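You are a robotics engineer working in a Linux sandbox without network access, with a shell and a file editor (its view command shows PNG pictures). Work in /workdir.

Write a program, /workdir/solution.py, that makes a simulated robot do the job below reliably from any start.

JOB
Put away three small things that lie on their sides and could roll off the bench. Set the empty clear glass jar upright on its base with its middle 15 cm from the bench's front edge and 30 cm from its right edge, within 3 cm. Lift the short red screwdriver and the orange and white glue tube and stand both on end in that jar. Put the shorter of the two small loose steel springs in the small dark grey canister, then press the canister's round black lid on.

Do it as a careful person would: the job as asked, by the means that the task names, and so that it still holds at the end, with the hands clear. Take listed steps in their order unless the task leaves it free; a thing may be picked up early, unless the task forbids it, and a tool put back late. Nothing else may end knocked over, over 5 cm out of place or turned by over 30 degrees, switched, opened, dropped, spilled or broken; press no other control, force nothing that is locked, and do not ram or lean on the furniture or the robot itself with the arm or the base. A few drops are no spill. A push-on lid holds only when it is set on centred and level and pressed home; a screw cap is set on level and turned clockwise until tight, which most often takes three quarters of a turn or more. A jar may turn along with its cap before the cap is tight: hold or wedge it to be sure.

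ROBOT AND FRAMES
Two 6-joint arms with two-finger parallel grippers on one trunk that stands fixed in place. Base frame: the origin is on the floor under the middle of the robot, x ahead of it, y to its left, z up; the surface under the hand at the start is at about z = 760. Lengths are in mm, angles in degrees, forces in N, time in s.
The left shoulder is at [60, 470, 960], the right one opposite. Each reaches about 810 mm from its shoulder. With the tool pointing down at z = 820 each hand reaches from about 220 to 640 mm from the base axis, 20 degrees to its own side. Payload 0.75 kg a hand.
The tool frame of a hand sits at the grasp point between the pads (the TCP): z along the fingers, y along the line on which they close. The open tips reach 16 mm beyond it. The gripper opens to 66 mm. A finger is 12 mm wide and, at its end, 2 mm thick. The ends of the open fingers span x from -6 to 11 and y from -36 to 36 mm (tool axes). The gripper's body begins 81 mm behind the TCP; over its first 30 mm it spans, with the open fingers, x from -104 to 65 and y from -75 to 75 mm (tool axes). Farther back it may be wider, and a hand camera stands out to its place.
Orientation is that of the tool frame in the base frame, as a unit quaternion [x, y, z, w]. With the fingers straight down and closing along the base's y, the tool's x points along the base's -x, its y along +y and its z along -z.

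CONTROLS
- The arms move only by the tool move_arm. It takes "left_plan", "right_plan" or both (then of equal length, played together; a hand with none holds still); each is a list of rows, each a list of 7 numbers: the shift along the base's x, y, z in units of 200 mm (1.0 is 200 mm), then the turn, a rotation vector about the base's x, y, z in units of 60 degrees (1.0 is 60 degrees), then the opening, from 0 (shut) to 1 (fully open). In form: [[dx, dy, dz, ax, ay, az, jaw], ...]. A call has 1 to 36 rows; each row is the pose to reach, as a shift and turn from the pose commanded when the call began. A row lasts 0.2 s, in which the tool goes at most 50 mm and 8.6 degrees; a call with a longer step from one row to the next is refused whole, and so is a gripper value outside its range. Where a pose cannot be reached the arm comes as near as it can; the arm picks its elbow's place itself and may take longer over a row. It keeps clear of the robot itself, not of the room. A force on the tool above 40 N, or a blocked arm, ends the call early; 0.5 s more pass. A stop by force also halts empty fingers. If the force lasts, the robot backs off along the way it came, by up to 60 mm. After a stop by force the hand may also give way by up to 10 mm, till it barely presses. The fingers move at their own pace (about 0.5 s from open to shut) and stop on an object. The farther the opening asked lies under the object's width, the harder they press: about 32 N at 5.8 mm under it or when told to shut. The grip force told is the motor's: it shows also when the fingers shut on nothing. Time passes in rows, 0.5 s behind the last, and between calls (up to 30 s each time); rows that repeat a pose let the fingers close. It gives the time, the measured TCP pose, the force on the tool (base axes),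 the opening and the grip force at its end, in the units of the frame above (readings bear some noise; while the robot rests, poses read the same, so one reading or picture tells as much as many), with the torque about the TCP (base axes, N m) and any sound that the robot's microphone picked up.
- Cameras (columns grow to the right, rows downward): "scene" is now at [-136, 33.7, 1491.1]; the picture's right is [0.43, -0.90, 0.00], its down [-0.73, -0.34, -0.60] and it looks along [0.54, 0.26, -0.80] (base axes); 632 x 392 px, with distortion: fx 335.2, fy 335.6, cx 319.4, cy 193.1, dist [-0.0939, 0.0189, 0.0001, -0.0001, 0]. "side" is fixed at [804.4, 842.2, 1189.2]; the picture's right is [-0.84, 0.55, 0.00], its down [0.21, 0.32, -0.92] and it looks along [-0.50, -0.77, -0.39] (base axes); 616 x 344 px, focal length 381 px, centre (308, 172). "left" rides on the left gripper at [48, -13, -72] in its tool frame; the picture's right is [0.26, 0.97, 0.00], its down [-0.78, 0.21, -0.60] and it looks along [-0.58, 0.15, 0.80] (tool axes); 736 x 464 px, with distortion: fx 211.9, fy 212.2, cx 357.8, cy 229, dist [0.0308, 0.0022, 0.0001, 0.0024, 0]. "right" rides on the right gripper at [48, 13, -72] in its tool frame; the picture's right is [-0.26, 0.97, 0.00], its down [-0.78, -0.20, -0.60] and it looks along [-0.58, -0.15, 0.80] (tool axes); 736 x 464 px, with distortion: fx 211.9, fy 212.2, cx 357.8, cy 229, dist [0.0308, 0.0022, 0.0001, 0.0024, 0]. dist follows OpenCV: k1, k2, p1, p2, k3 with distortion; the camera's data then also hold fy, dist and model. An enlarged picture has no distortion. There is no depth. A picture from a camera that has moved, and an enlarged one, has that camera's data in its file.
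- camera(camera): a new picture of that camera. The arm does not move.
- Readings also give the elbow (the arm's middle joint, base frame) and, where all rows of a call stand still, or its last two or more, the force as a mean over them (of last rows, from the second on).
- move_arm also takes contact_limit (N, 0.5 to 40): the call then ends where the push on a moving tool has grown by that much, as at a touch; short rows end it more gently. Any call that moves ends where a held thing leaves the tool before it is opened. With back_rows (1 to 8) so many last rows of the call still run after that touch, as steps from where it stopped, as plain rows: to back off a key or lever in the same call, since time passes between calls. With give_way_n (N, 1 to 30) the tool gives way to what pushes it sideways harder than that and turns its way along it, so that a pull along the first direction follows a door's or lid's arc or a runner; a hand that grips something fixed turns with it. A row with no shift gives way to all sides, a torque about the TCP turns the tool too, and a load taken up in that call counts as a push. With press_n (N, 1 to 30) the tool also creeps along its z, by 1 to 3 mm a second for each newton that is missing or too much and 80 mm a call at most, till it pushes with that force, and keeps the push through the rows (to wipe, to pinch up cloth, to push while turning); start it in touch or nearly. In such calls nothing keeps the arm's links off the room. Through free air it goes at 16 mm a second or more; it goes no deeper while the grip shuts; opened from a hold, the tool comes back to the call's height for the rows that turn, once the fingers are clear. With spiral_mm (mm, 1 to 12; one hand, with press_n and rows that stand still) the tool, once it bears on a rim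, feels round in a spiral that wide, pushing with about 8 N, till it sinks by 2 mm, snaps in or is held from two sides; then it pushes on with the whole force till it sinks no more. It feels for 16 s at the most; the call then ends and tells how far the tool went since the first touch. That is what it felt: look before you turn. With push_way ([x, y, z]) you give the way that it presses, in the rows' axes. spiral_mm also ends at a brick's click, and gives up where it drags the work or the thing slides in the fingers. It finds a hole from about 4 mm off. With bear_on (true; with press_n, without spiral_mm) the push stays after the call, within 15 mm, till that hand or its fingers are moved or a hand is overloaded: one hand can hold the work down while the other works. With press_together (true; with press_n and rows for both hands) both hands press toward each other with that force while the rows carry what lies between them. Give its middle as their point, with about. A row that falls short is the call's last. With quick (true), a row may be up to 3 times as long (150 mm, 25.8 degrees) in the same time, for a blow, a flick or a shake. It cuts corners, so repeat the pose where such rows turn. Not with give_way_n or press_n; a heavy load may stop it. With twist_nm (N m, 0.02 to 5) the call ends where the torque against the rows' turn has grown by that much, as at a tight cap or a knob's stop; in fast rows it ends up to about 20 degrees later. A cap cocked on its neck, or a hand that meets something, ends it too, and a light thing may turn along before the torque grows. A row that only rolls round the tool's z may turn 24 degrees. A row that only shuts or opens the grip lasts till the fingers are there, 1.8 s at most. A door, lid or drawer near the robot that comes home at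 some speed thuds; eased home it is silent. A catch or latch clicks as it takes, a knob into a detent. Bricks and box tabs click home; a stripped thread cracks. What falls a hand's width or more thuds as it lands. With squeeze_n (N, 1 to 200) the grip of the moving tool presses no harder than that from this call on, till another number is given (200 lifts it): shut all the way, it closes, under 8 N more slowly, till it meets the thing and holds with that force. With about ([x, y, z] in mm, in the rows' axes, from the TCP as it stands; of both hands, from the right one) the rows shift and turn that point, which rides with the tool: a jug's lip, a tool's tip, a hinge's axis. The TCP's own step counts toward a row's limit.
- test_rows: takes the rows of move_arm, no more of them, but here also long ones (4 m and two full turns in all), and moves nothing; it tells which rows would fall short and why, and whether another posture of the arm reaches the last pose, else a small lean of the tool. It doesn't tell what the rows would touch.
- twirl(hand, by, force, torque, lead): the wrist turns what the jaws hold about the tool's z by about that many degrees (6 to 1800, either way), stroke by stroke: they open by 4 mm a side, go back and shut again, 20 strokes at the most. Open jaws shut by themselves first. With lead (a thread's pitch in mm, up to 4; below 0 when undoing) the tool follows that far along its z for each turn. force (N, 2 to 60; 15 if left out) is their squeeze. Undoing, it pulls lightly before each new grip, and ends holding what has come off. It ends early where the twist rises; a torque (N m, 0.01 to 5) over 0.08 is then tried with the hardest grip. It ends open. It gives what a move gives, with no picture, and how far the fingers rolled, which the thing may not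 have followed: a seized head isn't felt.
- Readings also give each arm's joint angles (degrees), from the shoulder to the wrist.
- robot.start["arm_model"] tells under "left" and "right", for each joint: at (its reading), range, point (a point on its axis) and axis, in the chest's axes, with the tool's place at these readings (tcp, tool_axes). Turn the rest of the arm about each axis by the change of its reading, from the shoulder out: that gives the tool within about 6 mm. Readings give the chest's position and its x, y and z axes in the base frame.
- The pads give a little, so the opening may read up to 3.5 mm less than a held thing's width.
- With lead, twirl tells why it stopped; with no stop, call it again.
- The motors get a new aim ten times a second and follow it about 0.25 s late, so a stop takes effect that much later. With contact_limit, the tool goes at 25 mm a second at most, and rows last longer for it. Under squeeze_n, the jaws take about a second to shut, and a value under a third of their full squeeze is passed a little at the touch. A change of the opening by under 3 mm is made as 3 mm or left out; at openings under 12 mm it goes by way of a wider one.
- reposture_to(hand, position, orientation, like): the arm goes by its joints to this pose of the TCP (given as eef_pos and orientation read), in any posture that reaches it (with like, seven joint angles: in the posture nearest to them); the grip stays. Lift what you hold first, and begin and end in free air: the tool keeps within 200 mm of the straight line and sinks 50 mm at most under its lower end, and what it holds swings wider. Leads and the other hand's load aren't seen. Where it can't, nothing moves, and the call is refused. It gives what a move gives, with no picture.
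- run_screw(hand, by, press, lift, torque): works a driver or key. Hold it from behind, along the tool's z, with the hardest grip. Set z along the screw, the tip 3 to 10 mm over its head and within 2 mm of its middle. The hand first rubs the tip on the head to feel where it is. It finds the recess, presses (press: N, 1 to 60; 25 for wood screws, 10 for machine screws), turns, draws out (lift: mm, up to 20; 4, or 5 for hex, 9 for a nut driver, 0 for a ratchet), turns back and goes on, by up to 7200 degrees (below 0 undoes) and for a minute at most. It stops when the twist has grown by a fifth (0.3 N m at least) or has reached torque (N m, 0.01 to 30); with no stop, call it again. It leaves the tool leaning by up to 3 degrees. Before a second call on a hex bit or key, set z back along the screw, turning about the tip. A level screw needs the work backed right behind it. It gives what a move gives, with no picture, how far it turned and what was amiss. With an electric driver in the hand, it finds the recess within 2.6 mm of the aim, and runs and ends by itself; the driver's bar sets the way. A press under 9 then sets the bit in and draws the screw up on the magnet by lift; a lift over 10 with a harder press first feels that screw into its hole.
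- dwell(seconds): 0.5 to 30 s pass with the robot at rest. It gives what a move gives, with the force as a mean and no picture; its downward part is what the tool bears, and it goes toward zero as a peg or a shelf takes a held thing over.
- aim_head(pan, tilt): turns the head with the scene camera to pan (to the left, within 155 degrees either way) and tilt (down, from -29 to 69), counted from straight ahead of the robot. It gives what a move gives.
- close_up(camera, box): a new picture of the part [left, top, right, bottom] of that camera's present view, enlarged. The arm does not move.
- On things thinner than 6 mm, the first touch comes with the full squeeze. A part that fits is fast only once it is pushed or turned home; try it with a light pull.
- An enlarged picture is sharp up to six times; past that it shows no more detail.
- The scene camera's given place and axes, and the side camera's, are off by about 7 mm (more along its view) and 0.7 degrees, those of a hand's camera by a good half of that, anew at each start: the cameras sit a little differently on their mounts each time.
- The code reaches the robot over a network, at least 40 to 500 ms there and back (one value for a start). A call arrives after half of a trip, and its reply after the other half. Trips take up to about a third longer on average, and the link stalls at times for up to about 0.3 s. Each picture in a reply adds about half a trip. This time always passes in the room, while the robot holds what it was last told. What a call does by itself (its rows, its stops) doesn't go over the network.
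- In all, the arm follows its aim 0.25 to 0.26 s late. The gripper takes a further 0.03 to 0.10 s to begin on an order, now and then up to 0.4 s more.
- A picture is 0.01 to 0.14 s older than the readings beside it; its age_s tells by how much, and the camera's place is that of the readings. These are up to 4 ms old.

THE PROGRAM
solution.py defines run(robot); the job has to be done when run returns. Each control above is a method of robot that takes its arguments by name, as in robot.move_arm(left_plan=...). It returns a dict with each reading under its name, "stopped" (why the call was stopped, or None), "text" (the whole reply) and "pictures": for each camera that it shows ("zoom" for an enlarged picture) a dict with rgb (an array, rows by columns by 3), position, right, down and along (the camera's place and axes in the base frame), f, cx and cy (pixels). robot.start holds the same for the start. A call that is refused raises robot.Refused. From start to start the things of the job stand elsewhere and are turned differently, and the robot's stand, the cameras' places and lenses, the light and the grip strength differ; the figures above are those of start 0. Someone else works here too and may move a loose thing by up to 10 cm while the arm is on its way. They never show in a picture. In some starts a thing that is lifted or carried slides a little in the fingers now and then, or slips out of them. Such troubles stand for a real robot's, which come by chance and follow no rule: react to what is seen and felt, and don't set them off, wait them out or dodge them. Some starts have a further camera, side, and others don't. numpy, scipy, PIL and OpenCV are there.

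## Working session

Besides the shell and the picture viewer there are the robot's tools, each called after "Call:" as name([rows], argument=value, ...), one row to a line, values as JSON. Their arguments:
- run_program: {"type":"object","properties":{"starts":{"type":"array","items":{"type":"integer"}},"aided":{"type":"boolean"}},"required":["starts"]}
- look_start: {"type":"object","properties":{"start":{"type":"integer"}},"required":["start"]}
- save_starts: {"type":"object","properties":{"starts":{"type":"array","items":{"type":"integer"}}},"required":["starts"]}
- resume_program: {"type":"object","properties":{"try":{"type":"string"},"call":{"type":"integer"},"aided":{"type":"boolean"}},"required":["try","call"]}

Start 0 reads:
t: 0.0
left_eef_pos: [358.9, 263.7, 1100.7]
left_orientation: [0.001, 1.0, 0.003, -0.005]
left_contact_force: [0.2, 0.7, -0.3]
left_torque: [0.02, 0.0, 0.0]
left_finger_gap: 66.0
left_finger_force: 0.1
left_joint angles: [34.5, 1.7, 0.0, 80.2, 0.1, 98.8, 34.4]
left_elbow: [116.0, 431.0, 1258.0]
right_eef_pos: [288.6, -21.3, 1035.8]
right_orientation: [-0.001, 1.0, -0.006, -0.004]
right_contact_force: [0.1, 0.6, 0.2]
right_torque: [-0.04, -0.07, -0.01]
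right_finger_gap: 66.0
right_finger_force: 0.0
right_joint angles: [63.0, 32.5, 0.0, 47.0, 0.1, 101.3, 62.8]
right_elbow: [156.1, -282.0, 1181.0]
chest position: [-0.1, 0.0, 960.2]
chest axes: [[1.0, -0.0002, 0.0], [0.0002, 1.0, 0.0], [0.0, 0.0, 1.0]]
head pan, tilt: [25.3, 53.4]
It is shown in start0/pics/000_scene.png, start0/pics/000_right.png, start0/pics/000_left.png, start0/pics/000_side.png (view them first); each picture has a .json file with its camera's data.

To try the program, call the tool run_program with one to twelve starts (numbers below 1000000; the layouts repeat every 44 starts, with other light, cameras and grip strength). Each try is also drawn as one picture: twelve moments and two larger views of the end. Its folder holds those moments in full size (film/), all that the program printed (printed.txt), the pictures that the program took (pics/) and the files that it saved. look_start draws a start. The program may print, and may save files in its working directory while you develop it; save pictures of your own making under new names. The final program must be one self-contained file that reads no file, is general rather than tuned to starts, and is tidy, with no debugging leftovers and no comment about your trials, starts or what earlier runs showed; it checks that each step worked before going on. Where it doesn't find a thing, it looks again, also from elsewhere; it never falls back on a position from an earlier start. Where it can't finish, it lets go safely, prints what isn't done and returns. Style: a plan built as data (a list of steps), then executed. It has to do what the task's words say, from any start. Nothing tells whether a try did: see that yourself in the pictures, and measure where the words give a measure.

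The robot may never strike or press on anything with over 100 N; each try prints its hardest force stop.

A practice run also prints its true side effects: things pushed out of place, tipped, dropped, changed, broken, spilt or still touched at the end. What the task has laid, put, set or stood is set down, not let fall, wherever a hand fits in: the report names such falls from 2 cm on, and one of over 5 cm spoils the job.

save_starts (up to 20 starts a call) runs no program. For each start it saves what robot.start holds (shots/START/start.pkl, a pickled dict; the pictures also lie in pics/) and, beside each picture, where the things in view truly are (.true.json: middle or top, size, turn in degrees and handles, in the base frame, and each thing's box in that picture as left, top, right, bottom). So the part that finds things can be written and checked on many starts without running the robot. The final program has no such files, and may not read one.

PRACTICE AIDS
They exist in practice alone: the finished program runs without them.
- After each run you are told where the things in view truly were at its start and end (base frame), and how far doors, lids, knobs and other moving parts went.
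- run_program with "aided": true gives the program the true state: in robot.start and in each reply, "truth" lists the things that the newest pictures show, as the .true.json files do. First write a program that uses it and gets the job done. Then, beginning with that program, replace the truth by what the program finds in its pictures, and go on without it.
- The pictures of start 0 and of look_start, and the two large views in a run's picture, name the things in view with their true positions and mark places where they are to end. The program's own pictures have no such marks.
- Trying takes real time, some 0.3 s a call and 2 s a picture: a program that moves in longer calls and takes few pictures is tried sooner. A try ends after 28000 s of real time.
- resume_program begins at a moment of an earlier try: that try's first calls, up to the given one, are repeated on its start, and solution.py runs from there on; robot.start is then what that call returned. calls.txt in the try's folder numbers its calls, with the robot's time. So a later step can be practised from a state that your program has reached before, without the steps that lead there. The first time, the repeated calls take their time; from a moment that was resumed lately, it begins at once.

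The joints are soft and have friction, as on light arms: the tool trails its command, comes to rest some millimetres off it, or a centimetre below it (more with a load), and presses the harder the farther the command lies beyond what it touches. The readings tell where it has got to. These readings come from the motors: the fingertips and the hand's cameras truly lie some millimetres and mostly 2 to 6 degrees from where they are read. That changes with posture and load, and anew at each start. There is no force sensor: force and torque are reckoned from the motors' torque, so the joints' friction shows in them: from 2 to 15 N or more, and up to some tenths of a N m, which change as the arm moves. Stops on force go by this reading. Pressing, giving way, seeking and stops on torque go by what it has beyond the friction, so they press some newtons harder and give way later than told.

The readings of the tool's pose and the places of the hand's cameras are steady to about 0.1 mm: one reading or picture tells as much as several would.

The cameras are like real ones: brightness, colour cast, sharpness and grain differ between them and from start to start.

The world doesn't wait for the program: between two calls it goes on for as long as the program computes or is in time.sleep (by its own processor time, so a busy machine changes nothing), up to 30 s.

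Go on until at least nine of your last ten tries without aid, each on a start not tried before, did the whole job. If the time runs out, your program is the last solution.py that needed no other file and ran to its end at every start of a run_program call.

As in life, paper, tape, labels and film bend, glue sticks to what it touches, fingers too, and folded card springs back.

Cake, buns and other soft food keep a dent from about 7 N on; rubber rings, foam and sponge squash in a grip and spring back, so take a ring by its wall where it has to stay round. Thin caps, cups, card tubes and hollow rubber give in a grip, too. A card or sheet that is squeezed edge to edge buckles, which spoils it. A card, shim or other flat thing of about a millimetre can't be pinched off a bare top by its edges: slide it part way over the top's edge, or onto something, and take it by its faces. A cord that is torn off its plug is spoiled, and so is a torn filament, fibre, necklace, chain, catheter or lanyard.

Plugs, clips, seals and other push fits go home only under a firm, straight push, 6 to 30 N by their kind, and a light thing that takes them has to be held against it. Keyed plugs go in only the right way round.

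```bash
cd /workdir; ls -laR . | head -50; nproc; free -g; python3 -c "import cv2, numpy, scipy; print(cv2.__version__, numpy.__version__, scipy.__version__)"; pip list 2>/dev/null | head -50
```

```text
.:
total 16
drwxr-xr-x  4 agent agent 4096 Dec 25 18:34 .
drwxr-xr-x 22 root  root  4096 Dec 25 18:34 ..
drwxr-xr-x  2 agent agent 4096 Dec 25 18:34 pics
drwxr-xr-x  3 agent agent 4096 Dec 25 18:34 start0

./pics:
total 8
drwxr-xr-x 2 agent agent 4096 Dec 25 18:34 .
drwxr-xr-x 4 agent agent 4096 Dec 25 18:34 ..

./start0:
total 12
drwxr-xr-x 3 agent agent 4096 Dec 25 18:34 .
drwxr-xr-x 4 agent agent 4096 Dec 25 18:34 ..
drwxr-xr-x 2 agent agent 4096 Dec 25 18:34 pics

./start0/pics:
total 1624
drwxr-xr-x 2 agent agent   4096 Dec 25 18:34 .
drwxr-xr-x 3 agent agent   4096 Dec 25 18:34 ..
-rw-r--r-- 1 agent agent    272 Jan  1  1970 000_left.json
-rw-r--r-- 1 agent agent 433124 Jan  1  1970 000_left.png
-rw-r--r-- 1 agent agent    274 Jan  1  1970 000_right.json
-rw-r--r-- 1 agent agent 490514 Jan  1  1970 000_right.png
-rw-r--r-- 1 agent agent    275 Jan  1  1970 000_scene.json
-rw-r--r-- 1 agent agent 358908 Jan  1  1970 000_scene.png
-rw-r--r-- 1 agent agent    195 Jan  1  1970 000_side.json
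-rw-r--r-- 1 agent agent 349534 Jan  1  1970 000_side.png
2
               total        used        free      shared  buff/cache   available
Mem:               3           0           3           0           0           3
Swap:              0           0           0
4.12.0 2.3.5 1.16.1
```

View /workdir/start0/pics/000_scene.png

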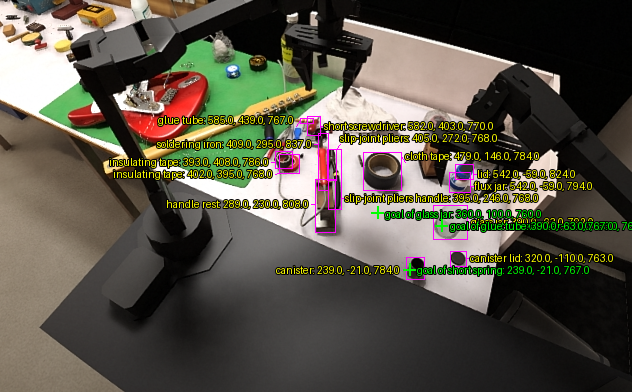

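View /workdir/start0/pics/000_right.png

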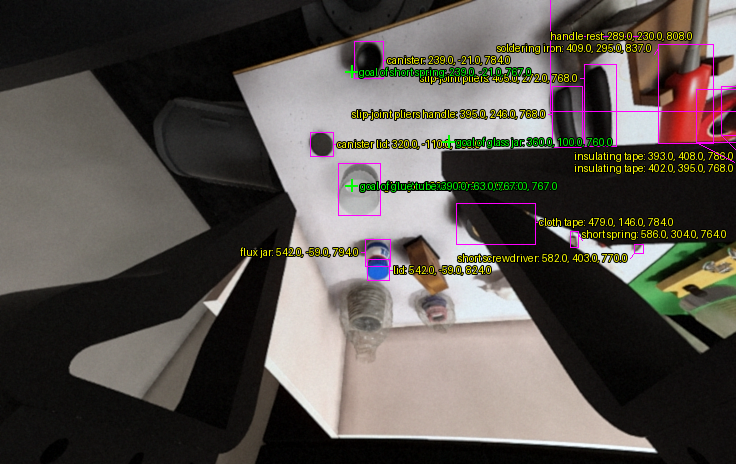

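View /workdir/start0/pics/000_left.png

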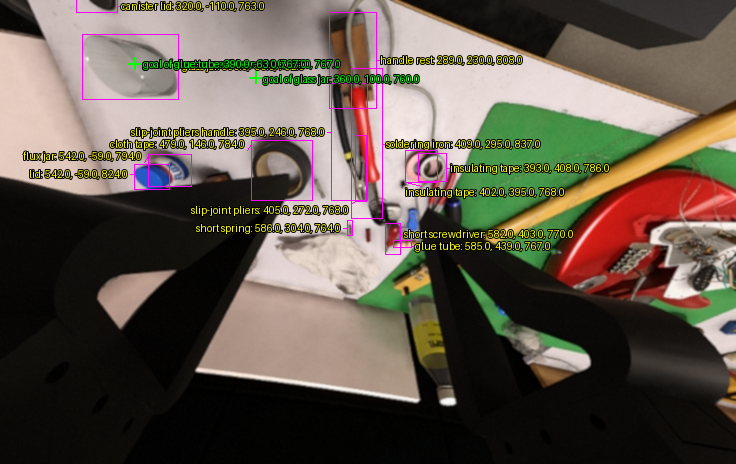

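View /workdir/start0/pics/000_side.png

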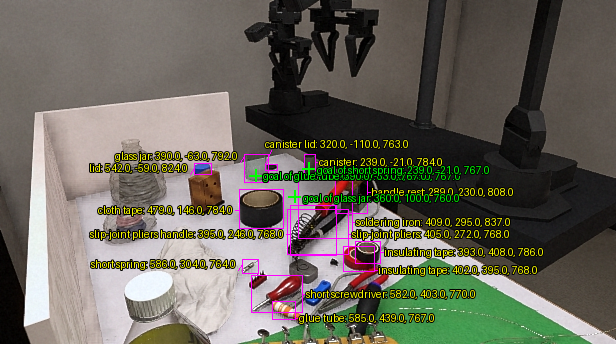

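Call:
save_starts(starts=[0,1,2,3,4,5,6,7,8,9,10,11,12,13,14,15,16,17,18,19])

```text
shots/0: start.pkl, pics/000_scene.true.json, pics/000_right.true.json, pics/000_left.true.json, pics/000_side.true.json
shots/1: start.pkl, pics/000_scene.true.json, pics/000_right.true.json, pics/000_left.true.json, pics/000_side.true.json
shots/2: start.pkl, pics/000_scene.true.json, pics/000_right.true.json, pics/000_left.true.json, pics/000_side.true.json
shots/3: start.pkl, pics/000_scene.true.json, pics/000_right.true.json, pics/000_left.true.json, pics/000_side.true.json
shots/4: start.pkl, pics/000_scene.true.json, pics/000_right.true.json, pics/000_left.true.json, pics/000_side.true.json
shots/5: start.pkl, pics/000_scene.true.json, pics/000_right.true.json, pics/000_left.true.json, pics/000_side.true.json
shots/6: start.pkl, pics/000_scene.true.json, pics/000_right.true.json, pics/000_left.true.json, pics/000_side.true.json
shots/7: start.pkl, pics/000_scene.true.json, pics/000_right.true.json, pics/000_left.true.json, pics/000_side.true.json
shots/8: start.pkl, pics/000_scene.true.json, pics/000_right.true.json, pics/000_left.true.json, pics/000_side.true.json
shots/9: start.pkl, pics/000_scene.true.json, pics/000_right.true.json, pics/000_left.true.json, pics/000_side.true.json
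shots/10: start.pkl, pics/000_scene.true.json, pics/000_right.true.json, pics/000_left.true.json, pics/000_side.true.json
shots/11: start.pkl, pics/000_scene.true.json, pics/000_right.true.json, pics/000_left.true.json, pics/000_side.true.json
shots/12: start.pkl, pics/000_scene.true.json, pics/000_right.true.json, pics/000_left.true.json, pics/000_side.true.json
shots/13: start.pkl, pics/000_scene.true.json, pics/000_right.true.json, pics/000_left.true.json, pics/000_side.true.json
shots/14: start.pkl, pics/000_scene.true.json, pics/000_right.true.json, pics/000_left.true.json, pics/000_side.true.json
shots/15: start.pkl, pics/000_scene.true.json, pics/000_right.true.json, pics/000_left.true.json, pics/000_side.true.json
shots/16: start.pkl, pics/000_scene.true.json, pics/000_right.true.json, pics/000_left.true.json, pics/000_side.true.json
shots/17: start.pkl, pics/000_scene.true.json, pics/000_right.true.json, pics/000_left.true.json, pics/000_side.true.json
shots/18: start.pkl, pics/000_scene.true.json, pics/000_right.true.json, pics/000_left.true.json, pics/000_side.true.json
shots/19: start.pkl, pics/000_scene.true.json, pics/000_right.true.json, pics/000_left.true.json, pics/000_side.true.json
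```

```bash
cd /workdir; cat start0/pics/*.json; ls -R shots | head -40
```

```text
{"position": [312.2, 251.3, 1173.6], "right": [-0.2547, 0.967, 0.0074], "down": [0.7823, 0.2016, 0.5893], "along": [0.5683, 0.1559, -0.8078], "f": 211.9, "cx": 357.8, "cy": 229.0, "fy": 212.2, "dist": [0.0308, 0.0022, 0.0001, 0.0024, 0], "model": "radial", "age_s": 0.031}{"position": [240.4, -7.2, 1107.4], "right": [0.2528, 0.9674, -0.0138], "down": [0.7808, -0.1955, 0.5934], "along": [0.5714, -0.1608, -0.8048], "f": 211.9, "cx": 357.8, "cy": 229.0, "fy": 212.2, "dist": [0.0308, 0.0022, 0.0001, 0.0024, 0], "model": "radial", "age_s": 0.026}{"position": [-136.0, 33.7, 1491.1], "right": [0.4279, -0.9038, 0.0], "down": [-0.7256, -0.3435, -0.5962], "along": [0.5389, 0.2551, -0.8028], "f": 335.2, "cx": 319.4, "cy": 193.1, "fy": 335.6, "dist": [-0.0939, 0.0189, 0.0001, -0.0001, 0], "model": "radial", "age_s": 0.017}{"position": [804.4, 842.2, 1189.2], "right": [-0.8374, 0.5465, 0.0], "down": [0.2113, 0.3238, -0.9222], "along": [-0.504, -0.7723, -0.3867], "f": 381.0, "cx": 308.0, "cy": 172.0, "age_s": 0.046}shots:
0
1
10
11
12
13
14
15
16
17
18
19
2
3
4
5
6
7
8
9

shots/0:
pics
start.pkl

shots/0/pics:
000_left.json
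000_left.png
000_left.true.json
000_right.json
000_right.png
000_right.true.json
000_scene.json
000_scene.png
000_scene.true.json
000_side.json
000_side.png
000_side.true.json
```

Call:
save_starts(starts=[20,21,22,23,24,25,26,27,28,29,30,31,32,33,34,35,36,37,38,39])

```text
shots/20: start.pkl, pics/000_scene.true.json, pics/000_right.true.json, pics/000_left.true.json, pics/000_side.true.json
shots/21: start.pkl, pics/000_scene.true.json, pics/000_right.true.json, pics/000_left.true.json, pics/000_side.true.json
shots/22: start.pkl, pics/000_scene.true.json, pics/000_right.true.json, pics/000_left.true.json, pics/000_side.true.json
shots/23: start.pkl, pics/000_scene.true.json, pics/000_right.true.json, pics/000_left.true.json, pics/000_side.true.json
shots/24: start.pkl, pics/000_scene.true.json, pics/000_right.true.json, pics/000_left.true.json, pics/000_side.true.json
shots/25: start.pkl, pics/000_scene.true.json, pics/000_right.true.json, pics/000_left.true.json, pics/000_side.true.json
shots/26: start.pkl, pics/000_scene.true.json, pics/000_right.true.json, pics/000_left.true.json, pics/000_side.true.json
shots/27: start.pkl, pics/000_scene.true.json, pics/000_right.true.json, pics/000_left.true.json, pics/000_side.true.json
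shots/28: start.pkl, pics/000_scene.true.json, pics/000_right.true.json, pics/000_left.true.json, pics/000_side.true.json
shots/29: start.pkl, pics/000_scene.true.json, pics/000_right.true.json, pics/000_left.true.json, pics/000_side.true.json
shots/30: start.pkl, pics/000_scene.true.json, pics/000_right.true.json, pics/000_left.true.json, pics/000_side.true.json
shots/31: start.pkl, pics/000_scene.true.json, pics/000_right.true.json, pics/000_left.true.json, pics/000_side.true.json
shots/32: start.pkl, pics/000_scene.true.json, pics/000_right.true.json, pics/000_left.true.json, pics/000_side.true.json
shots/33: start.pkl, pics/000_scene.true.json, pics/000_right.true.json, pics/000_left.true.json, pics/000_side.true.json
shots/34: start.pkl, pics/000_scene.true.json, pics/000_right.true.json, pics/000_left.true.json, pics/000_side.true.json
shots/35: start.pkl, pics/000_scene.true.json, pics/000_right.true.json, pics/000_left.true.json, pics/000_side.true.json
shots/36: start.pkl, pics/000_scene.true.json, pics/000_right.true.json, pics/000_left.true.json, pics/000_side.true.json
shots/37: start.pkl, pics/000_scene.true.json, pics/000_right.true.json, pics/000_left.true.json, pics/000_side.true.json
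shots/38: start.pkl, pics/000_scene.true.json, pics/000_right.true.json, pics/000_left.true.json, pics/000_side.true.json
shots/39: start.pkl, pics/000_scene.true.json, pics/000_right.true.json, pics/000_left.true.json, pics/000_side.true.json
```

Call:
save_starts(starts=[40,41,42,43,44,45,46,47])

```text
shots/40: start.pkl, pics/000_scene.true.json, pics/000_right.true.json, pics/000_left.true.json, pics/000_side.true.json
shots/41: start.pkl, pics/000_scene.true.json, pics/000_right.true.json, pics/000_left.true.json, pics/000_side.true.json
shots/42: start.pkl, pics/000_scene.true.json, pics/000_right.true.json, pics/000_left.true.json, pics/000_side.true.json
shots/43: start.pkl, pics/000_scene.true.json, pics/000_right.true.json, pics/000_left.true.json, pics/000_side.true.json
shots/44: start.pkl, pics/000_scene.true.json, pics/000_right.true.json, pics/000_left.true.json, pics/000_side.true.json
shots/45: start.pkl, pics/000_scene.true.json, pics/000_right.true.json, pics/000_left.true.json, pics/000_side.true.json
shots/46: start.pkl, pics/000_scene.true.json, pics/000_right.true.json, pics/000_left.true.json, pics/000_side.true.json
shots/47: start.pkl, pics/000_scene.true.json, pics/000_right.true.json, pics/000_left.true.json, pics/000_side.true.json
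```

```bash
cd /workdir; cat shots/0/pics/000_side.true.json; echo; python3 -c "
import pickle
s=pickle.load(open('shots/0/start.pkl','rb'))
for k,v in s.items():
    if k=='pictures':
        for c,p in v.items(): print(c,{kk:(vv.shape if kk=='rgb' else vv) for kk,vv in p.items()})
    else: print(k,':',v)
"
```

```text
{"time_s": 0.0, "things": [{"name": "glass jar", "centre": [390.0, -63.0, 792.0], "size": [62.0, 62.0, 65.0], "yaw": 9.0, "tilt": 0, "foot_top_z": [760.0, 825.0], "box": [244, 154, 268, 182]}, {"name": "workbench end", "top": [300.0, 0.0, 760.0], "size": [340.0, 150.0], "yaw": -90.0}, {"name": "short screwdriver", "centre": [582.0, 403.0, 770.0], "size": [27.0, 27.0, 94.0], "yaw": -99.0, "tilt": 83, "foot_top_z": [747.0, 793.0], "box": [251, 275, 302, 312]}, {"name": "glue tube", "centre": [585.0, 439.0, 767.0], "size": [15.0, 15.0, 52.0], "yaw": 23.0, "tilt": 90, "foot_top_z": [757.0, 777.0], "box": [272, 301, 295, 319]}, {"name": "short spring", "centre": [586.0, 304.0, 764.0], "size": [9.0, 9.0, 26.0], "yaw": -69.0, "tilt": 90, "foot_top_z": [758.0, 770.0], "box": [242, 259, 258, 273]}, {"name": "canister", "centre": [239.0, -21.0, 784.0], "size": [31.0, 31.0, 49.0], "yaw": 135.0, "tilt": 0, "foot_top_z": [760.0, 809.0], "box": [304, 154, 315, 174]}, {"name": "soldering iron", "centre": [409.0, 295.0, 837.0], "size": [218.0, 25.0, 25.0], "yaw": 28.0, "tilt": 8, "foot_top_z": [809.0, 865.0], "box": [298, 174, 352, 238]}, {"name": "canister lid", "centre": [320.0, -110.0, 763.0], "size": [36.0, 35.0, 7.0], "yaw": -90.0, "tilt": 0, "foot_top_z": [760.0, 767.0], "box": [265, 164, 277, 170]}, {"name": "handle rest", "centre": [289.0, 230.0, 808.0], "size": [94.0, 48.0, 96.0], "yaw": -152.0, "tilt": 0, "foot_top_z": [760.0, 856.0], "box": [335, 174, 367,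 213]}, {"name": "lid", "centre": [542.0, -59.0, 824.0], "size": [40.0, 40.0, 15.0], "yaw": -155.0, "tilt": 0, "foot_top_z": [816.0, 831.0], "box": [194, 163, 211, 174]}, {"name": "slip-joint pliers", "centre": [405.0, 272.0, 768.0], "size": [205.0, 36.0, 16.0], "yaw": -155.0, "tilt": 0, "foot_top_z": [760.0, 776.0], "box": [287, 209, 348, 254]}, {"name": "slip-joint pliers handle", "centre": [395.0, 246.0, 768.0], "moves": "turns", "axis": [0.0, 0.0, 1.0], "pivot": [469.0, 294.0, 760.0], "now": 0.0, "shut_open": [0.0, 28.0], "box": [290, 205, 336, 255]}, {"name": "insulating tape", "centre": [393.0, 408.0, 786.0], "size": [46.0, 46.0, 19.0], "yaw": -90.0, "tilt": 0, "foot_top_z": [776.0, 795.0], "box": [355, 241, 380, 263]}, {"name": "flux jar", "centre": [542.0, -59.0, 794.0], "size": [48.0, 48.0, 68.0], "yaw": -155.0, "tilt": 0, "foot_top_z": [760.0, 828.0]}, {"name": "cloth tape", "centre": [479.0, 146.0, 784.0], "size": [98.0, 98.0, 48.0], "yaw": -90.0, "tilt": 0, "foot_top_z": [760.0, 808.0], "box": [239, 189, 283, 228]}, {"name": "insulating tape", "centre": [402.0, 395.0, 768.0], "size": [57.0, 57.0, 16.0], "yaw": -90.0, "tilt": 0, "foot_top_z": [760.0, 776.0], "box": [343, 246, 374, 271]}]}
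stopped : None
text : t: 0.0
left_eef_pos: [358.9, 263.7, 1100.7]
left_orientation: [0.001, 1.0, 0.003, -0.005]
left_contact_force: [0.2, 0.7, -0.3]
left_torque: [0.02, 0.0, 0.0]
left_finger_gap: 66.0
left_finger_force: 0.1
left_joint angles: [34.5, 1.7, 0.0, 80.2, 0.1, 98.8, 34.4]
left_elbow: [116.0, 431.0, 1258.0]
right_eef_pos: [288.6, -21.3, 1035.8]
right_orientation: [-0.001, 1.0, -0.006, -0.004]
right_contact_force: [0.1, 0.6, 0.2]
right_torque: [-0.04, -0.07, -0.01]
right_finger_gap: 66.0
right_finger_force: 0.0
right_joint angles: [63.0, 32.5, 0.0, 47.0, 0.1, 101.3, 62.8]
right_elbow: [156.1, -282.0, 1181.0]
chest position: [-0.1, 0.0, 960.2]
chest axes: [[1.0, -0.0002, 0.0], [0.0002, 1.0, 0.0], [0.0, 0.0, 1.0]]
head pan, tilt: [25.3, 53.4]
t : 0.0
left_eef_pos : [358.9, 263.7, 1100.7]
left_orientation : [0.001, 1.0, 0.003, -0.005]
left_contact_force : [0.2, 0.7, -0.3]
left_torque : [0.02, 0.0, 0.0]
left_finger_gap : 66.0
left_finger_force : 0.1
left_joint angles : [34.5, 1.7, 0.0, 80.2, 0.1, 98.8, 34.4]
left_elbow : [116.0, 431.0, 1258.0]
right_eef_pos : [288.6, -21.3, 1035.8]
right_orientation : [-0.001, 1.0, -0.006, -0.004]
right_contact_force : [0.1, 0.6, 0.2]
right_torque : [-0.04, -0.07, -0.01]
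right_finger_gap : 66.0
right_finger_force : 0.0
right_joint angles : [63.0, 32.5, 0.0, 47.0, 0.1, 101.3, 62.8]
right_elbow : [156.1, -282.0, 1181.0]
chest position : [-0.1, 0.0, 960.2]
chest axes : [[1.0, -0.0002, 0.0], [0.0002, 1.0, 0.0], [0.0, 0.0, 1.0]]
head pan, tilt : [25.3, 53.4]
scene {'position': array([-136. ,   33.7, 1491.1]), 'right': array([ 0.4279, -0.9038,  0.    ]), 'down': array([-0.7256, -0.3435, -0.5962]), 'along': array([ 0.5389,  0.2551, -0.8028]), 'f': 335.2, 'cx': 319.4, 'cy': 193.1, 'fy': 335.6, 'dist': array([-0.0939,  0.0189,  0.0001, -0.0001,  0.    ]), 'model': 'radial', 'age_s': 0.017, 'rgb': (392, 632, 3)}
right {'position': array([ 240.4,   -7.2, 1107.4]), 'right': array([ 0.2528,  0.9674, -0.0138]), 'down': array([ 0.7808, -0.1955,  0.5934]), 'along': array([ 0.5714, -0.1608, -0.8048]), 'f': 211.9, 'cx': 357.8, 'cy': 229.0, 'fy': 212.2, 'dist': array([0.0308, 0.0022, 0.0001, 0.0024, 0.    ]), 'model': 'radial', 'age_s': 0.026, 'rgb': (464, 736, 3)}
left {'position': array([ 312.2,  251.3, 1173.6]), 'right': array([-0.2547,  0.967 ,  0.0074]), 'down': array([0.7823, 0.2016, 0.5893]), 'along': array([ 0.5683,  0.1559, -0.8078]), 'f': 211.9, 'cx': 357.8, 'cy': 229.0, 'fy': 212.2, 'dist': array([0.0308, 0.0022, 0.0001, 0.0024, 0.    ]), 'model': 'radial', 'age_s': 0.031, 'rgb': (464, 736, 3)}
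side {'position': array([ 804.4,  842.2, 1189.2]), 'right': array([-0.8374,  0.5465,  0.    ]), 'down': array([ 0.2113,  0.3238, -0.9222]), 'along': array([-0.504 , -0.7723, -0.3867]), 'f': 381.0, 'cx': 308.0, 'cy': 172.0, 'age_s': 0.046, 'rgb': (344, 616, 3)}
arm_model : {'left': {'at': [34.5, 1.69, 0.0, 80.2, 0.13, 98.77, 34.37], 'range': [[-175.0, 175.0], [-104.0, 70.0], [0.0, 0.0], [2.0, 178.0], [-175.0, 175.0], [-105.0, 126.0], [-175.0, 175.0]], 'point': [[60.0, 470.0, -48.0], [60.0, 470.0, 0.0], [60.0, 470.0, 0.0], [116.3, 431.3, 298.1], [279.5, 319.1, 326.3], [361.1, 263.0, 340.4], [360.0, 263.5, 235.7]], 'axis': [[0.0, 0.0, -1.0], [0.5664, 0.8241, 0.0], [0.0, 0.0, 0.0], [0.5664, 0.8241, 0.0], [-0.8159, 0.5608, -0.1411], [0.5667, 0.8239, -0.0022], [0.0108, -0.0047, 0.9999]], 'slides': [False, False, False, False, False, False, False], 'tcp': [359.0, 264.0, 140.7], 'tool_axes': [[-0.9999, 0.0018, 0.01], [0.0018, 1.0, 0.0047], [-0.01, 0.0047, -0.9999]]}, 'right': {'at': [62.98, 32.51, 0.0, 47.04, 0.05, 101.26, 62.79], 'range': [[-175.0, 175.0], [-104.0, 70.0], [0.0, 0.0], [2.0, 178.0], [-175.0, 175.0], [-105.0, 126.0], [-175.0, 175.0]], 'point': [[60.0, -470.0, -48.1], [60.0, -470.0, 0.0], [60.0, -470.0, 0.0], [156.1, -281.6, 221.0], [245.4, -106.4, 257.2], [290.1, -18.8, 275.4], [289.4, -20.1, 170.6]], 'axis': [[0.0, 0.0, 1.0], [-0.8908, 0.4544, 0.0], [0.0, 0.0, 0.0], [-0.8908, 0.4544, 0.0], [0.4468, 0.8761, 0.1813], [-0.8909, 0.4542, 0.0009], [-0.0073, -0.0123, -0.9999]], 'slides': [False, False, False, False, False, False, False], 'tcp': [288.8, -21.3, 75.6], 'tool_axes': [[-1.0, -0.0026, 0.0065], [-0.0027, 0.9999, -0.0122], [-0.0065, -0.0123, -0.9999]]}}
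```

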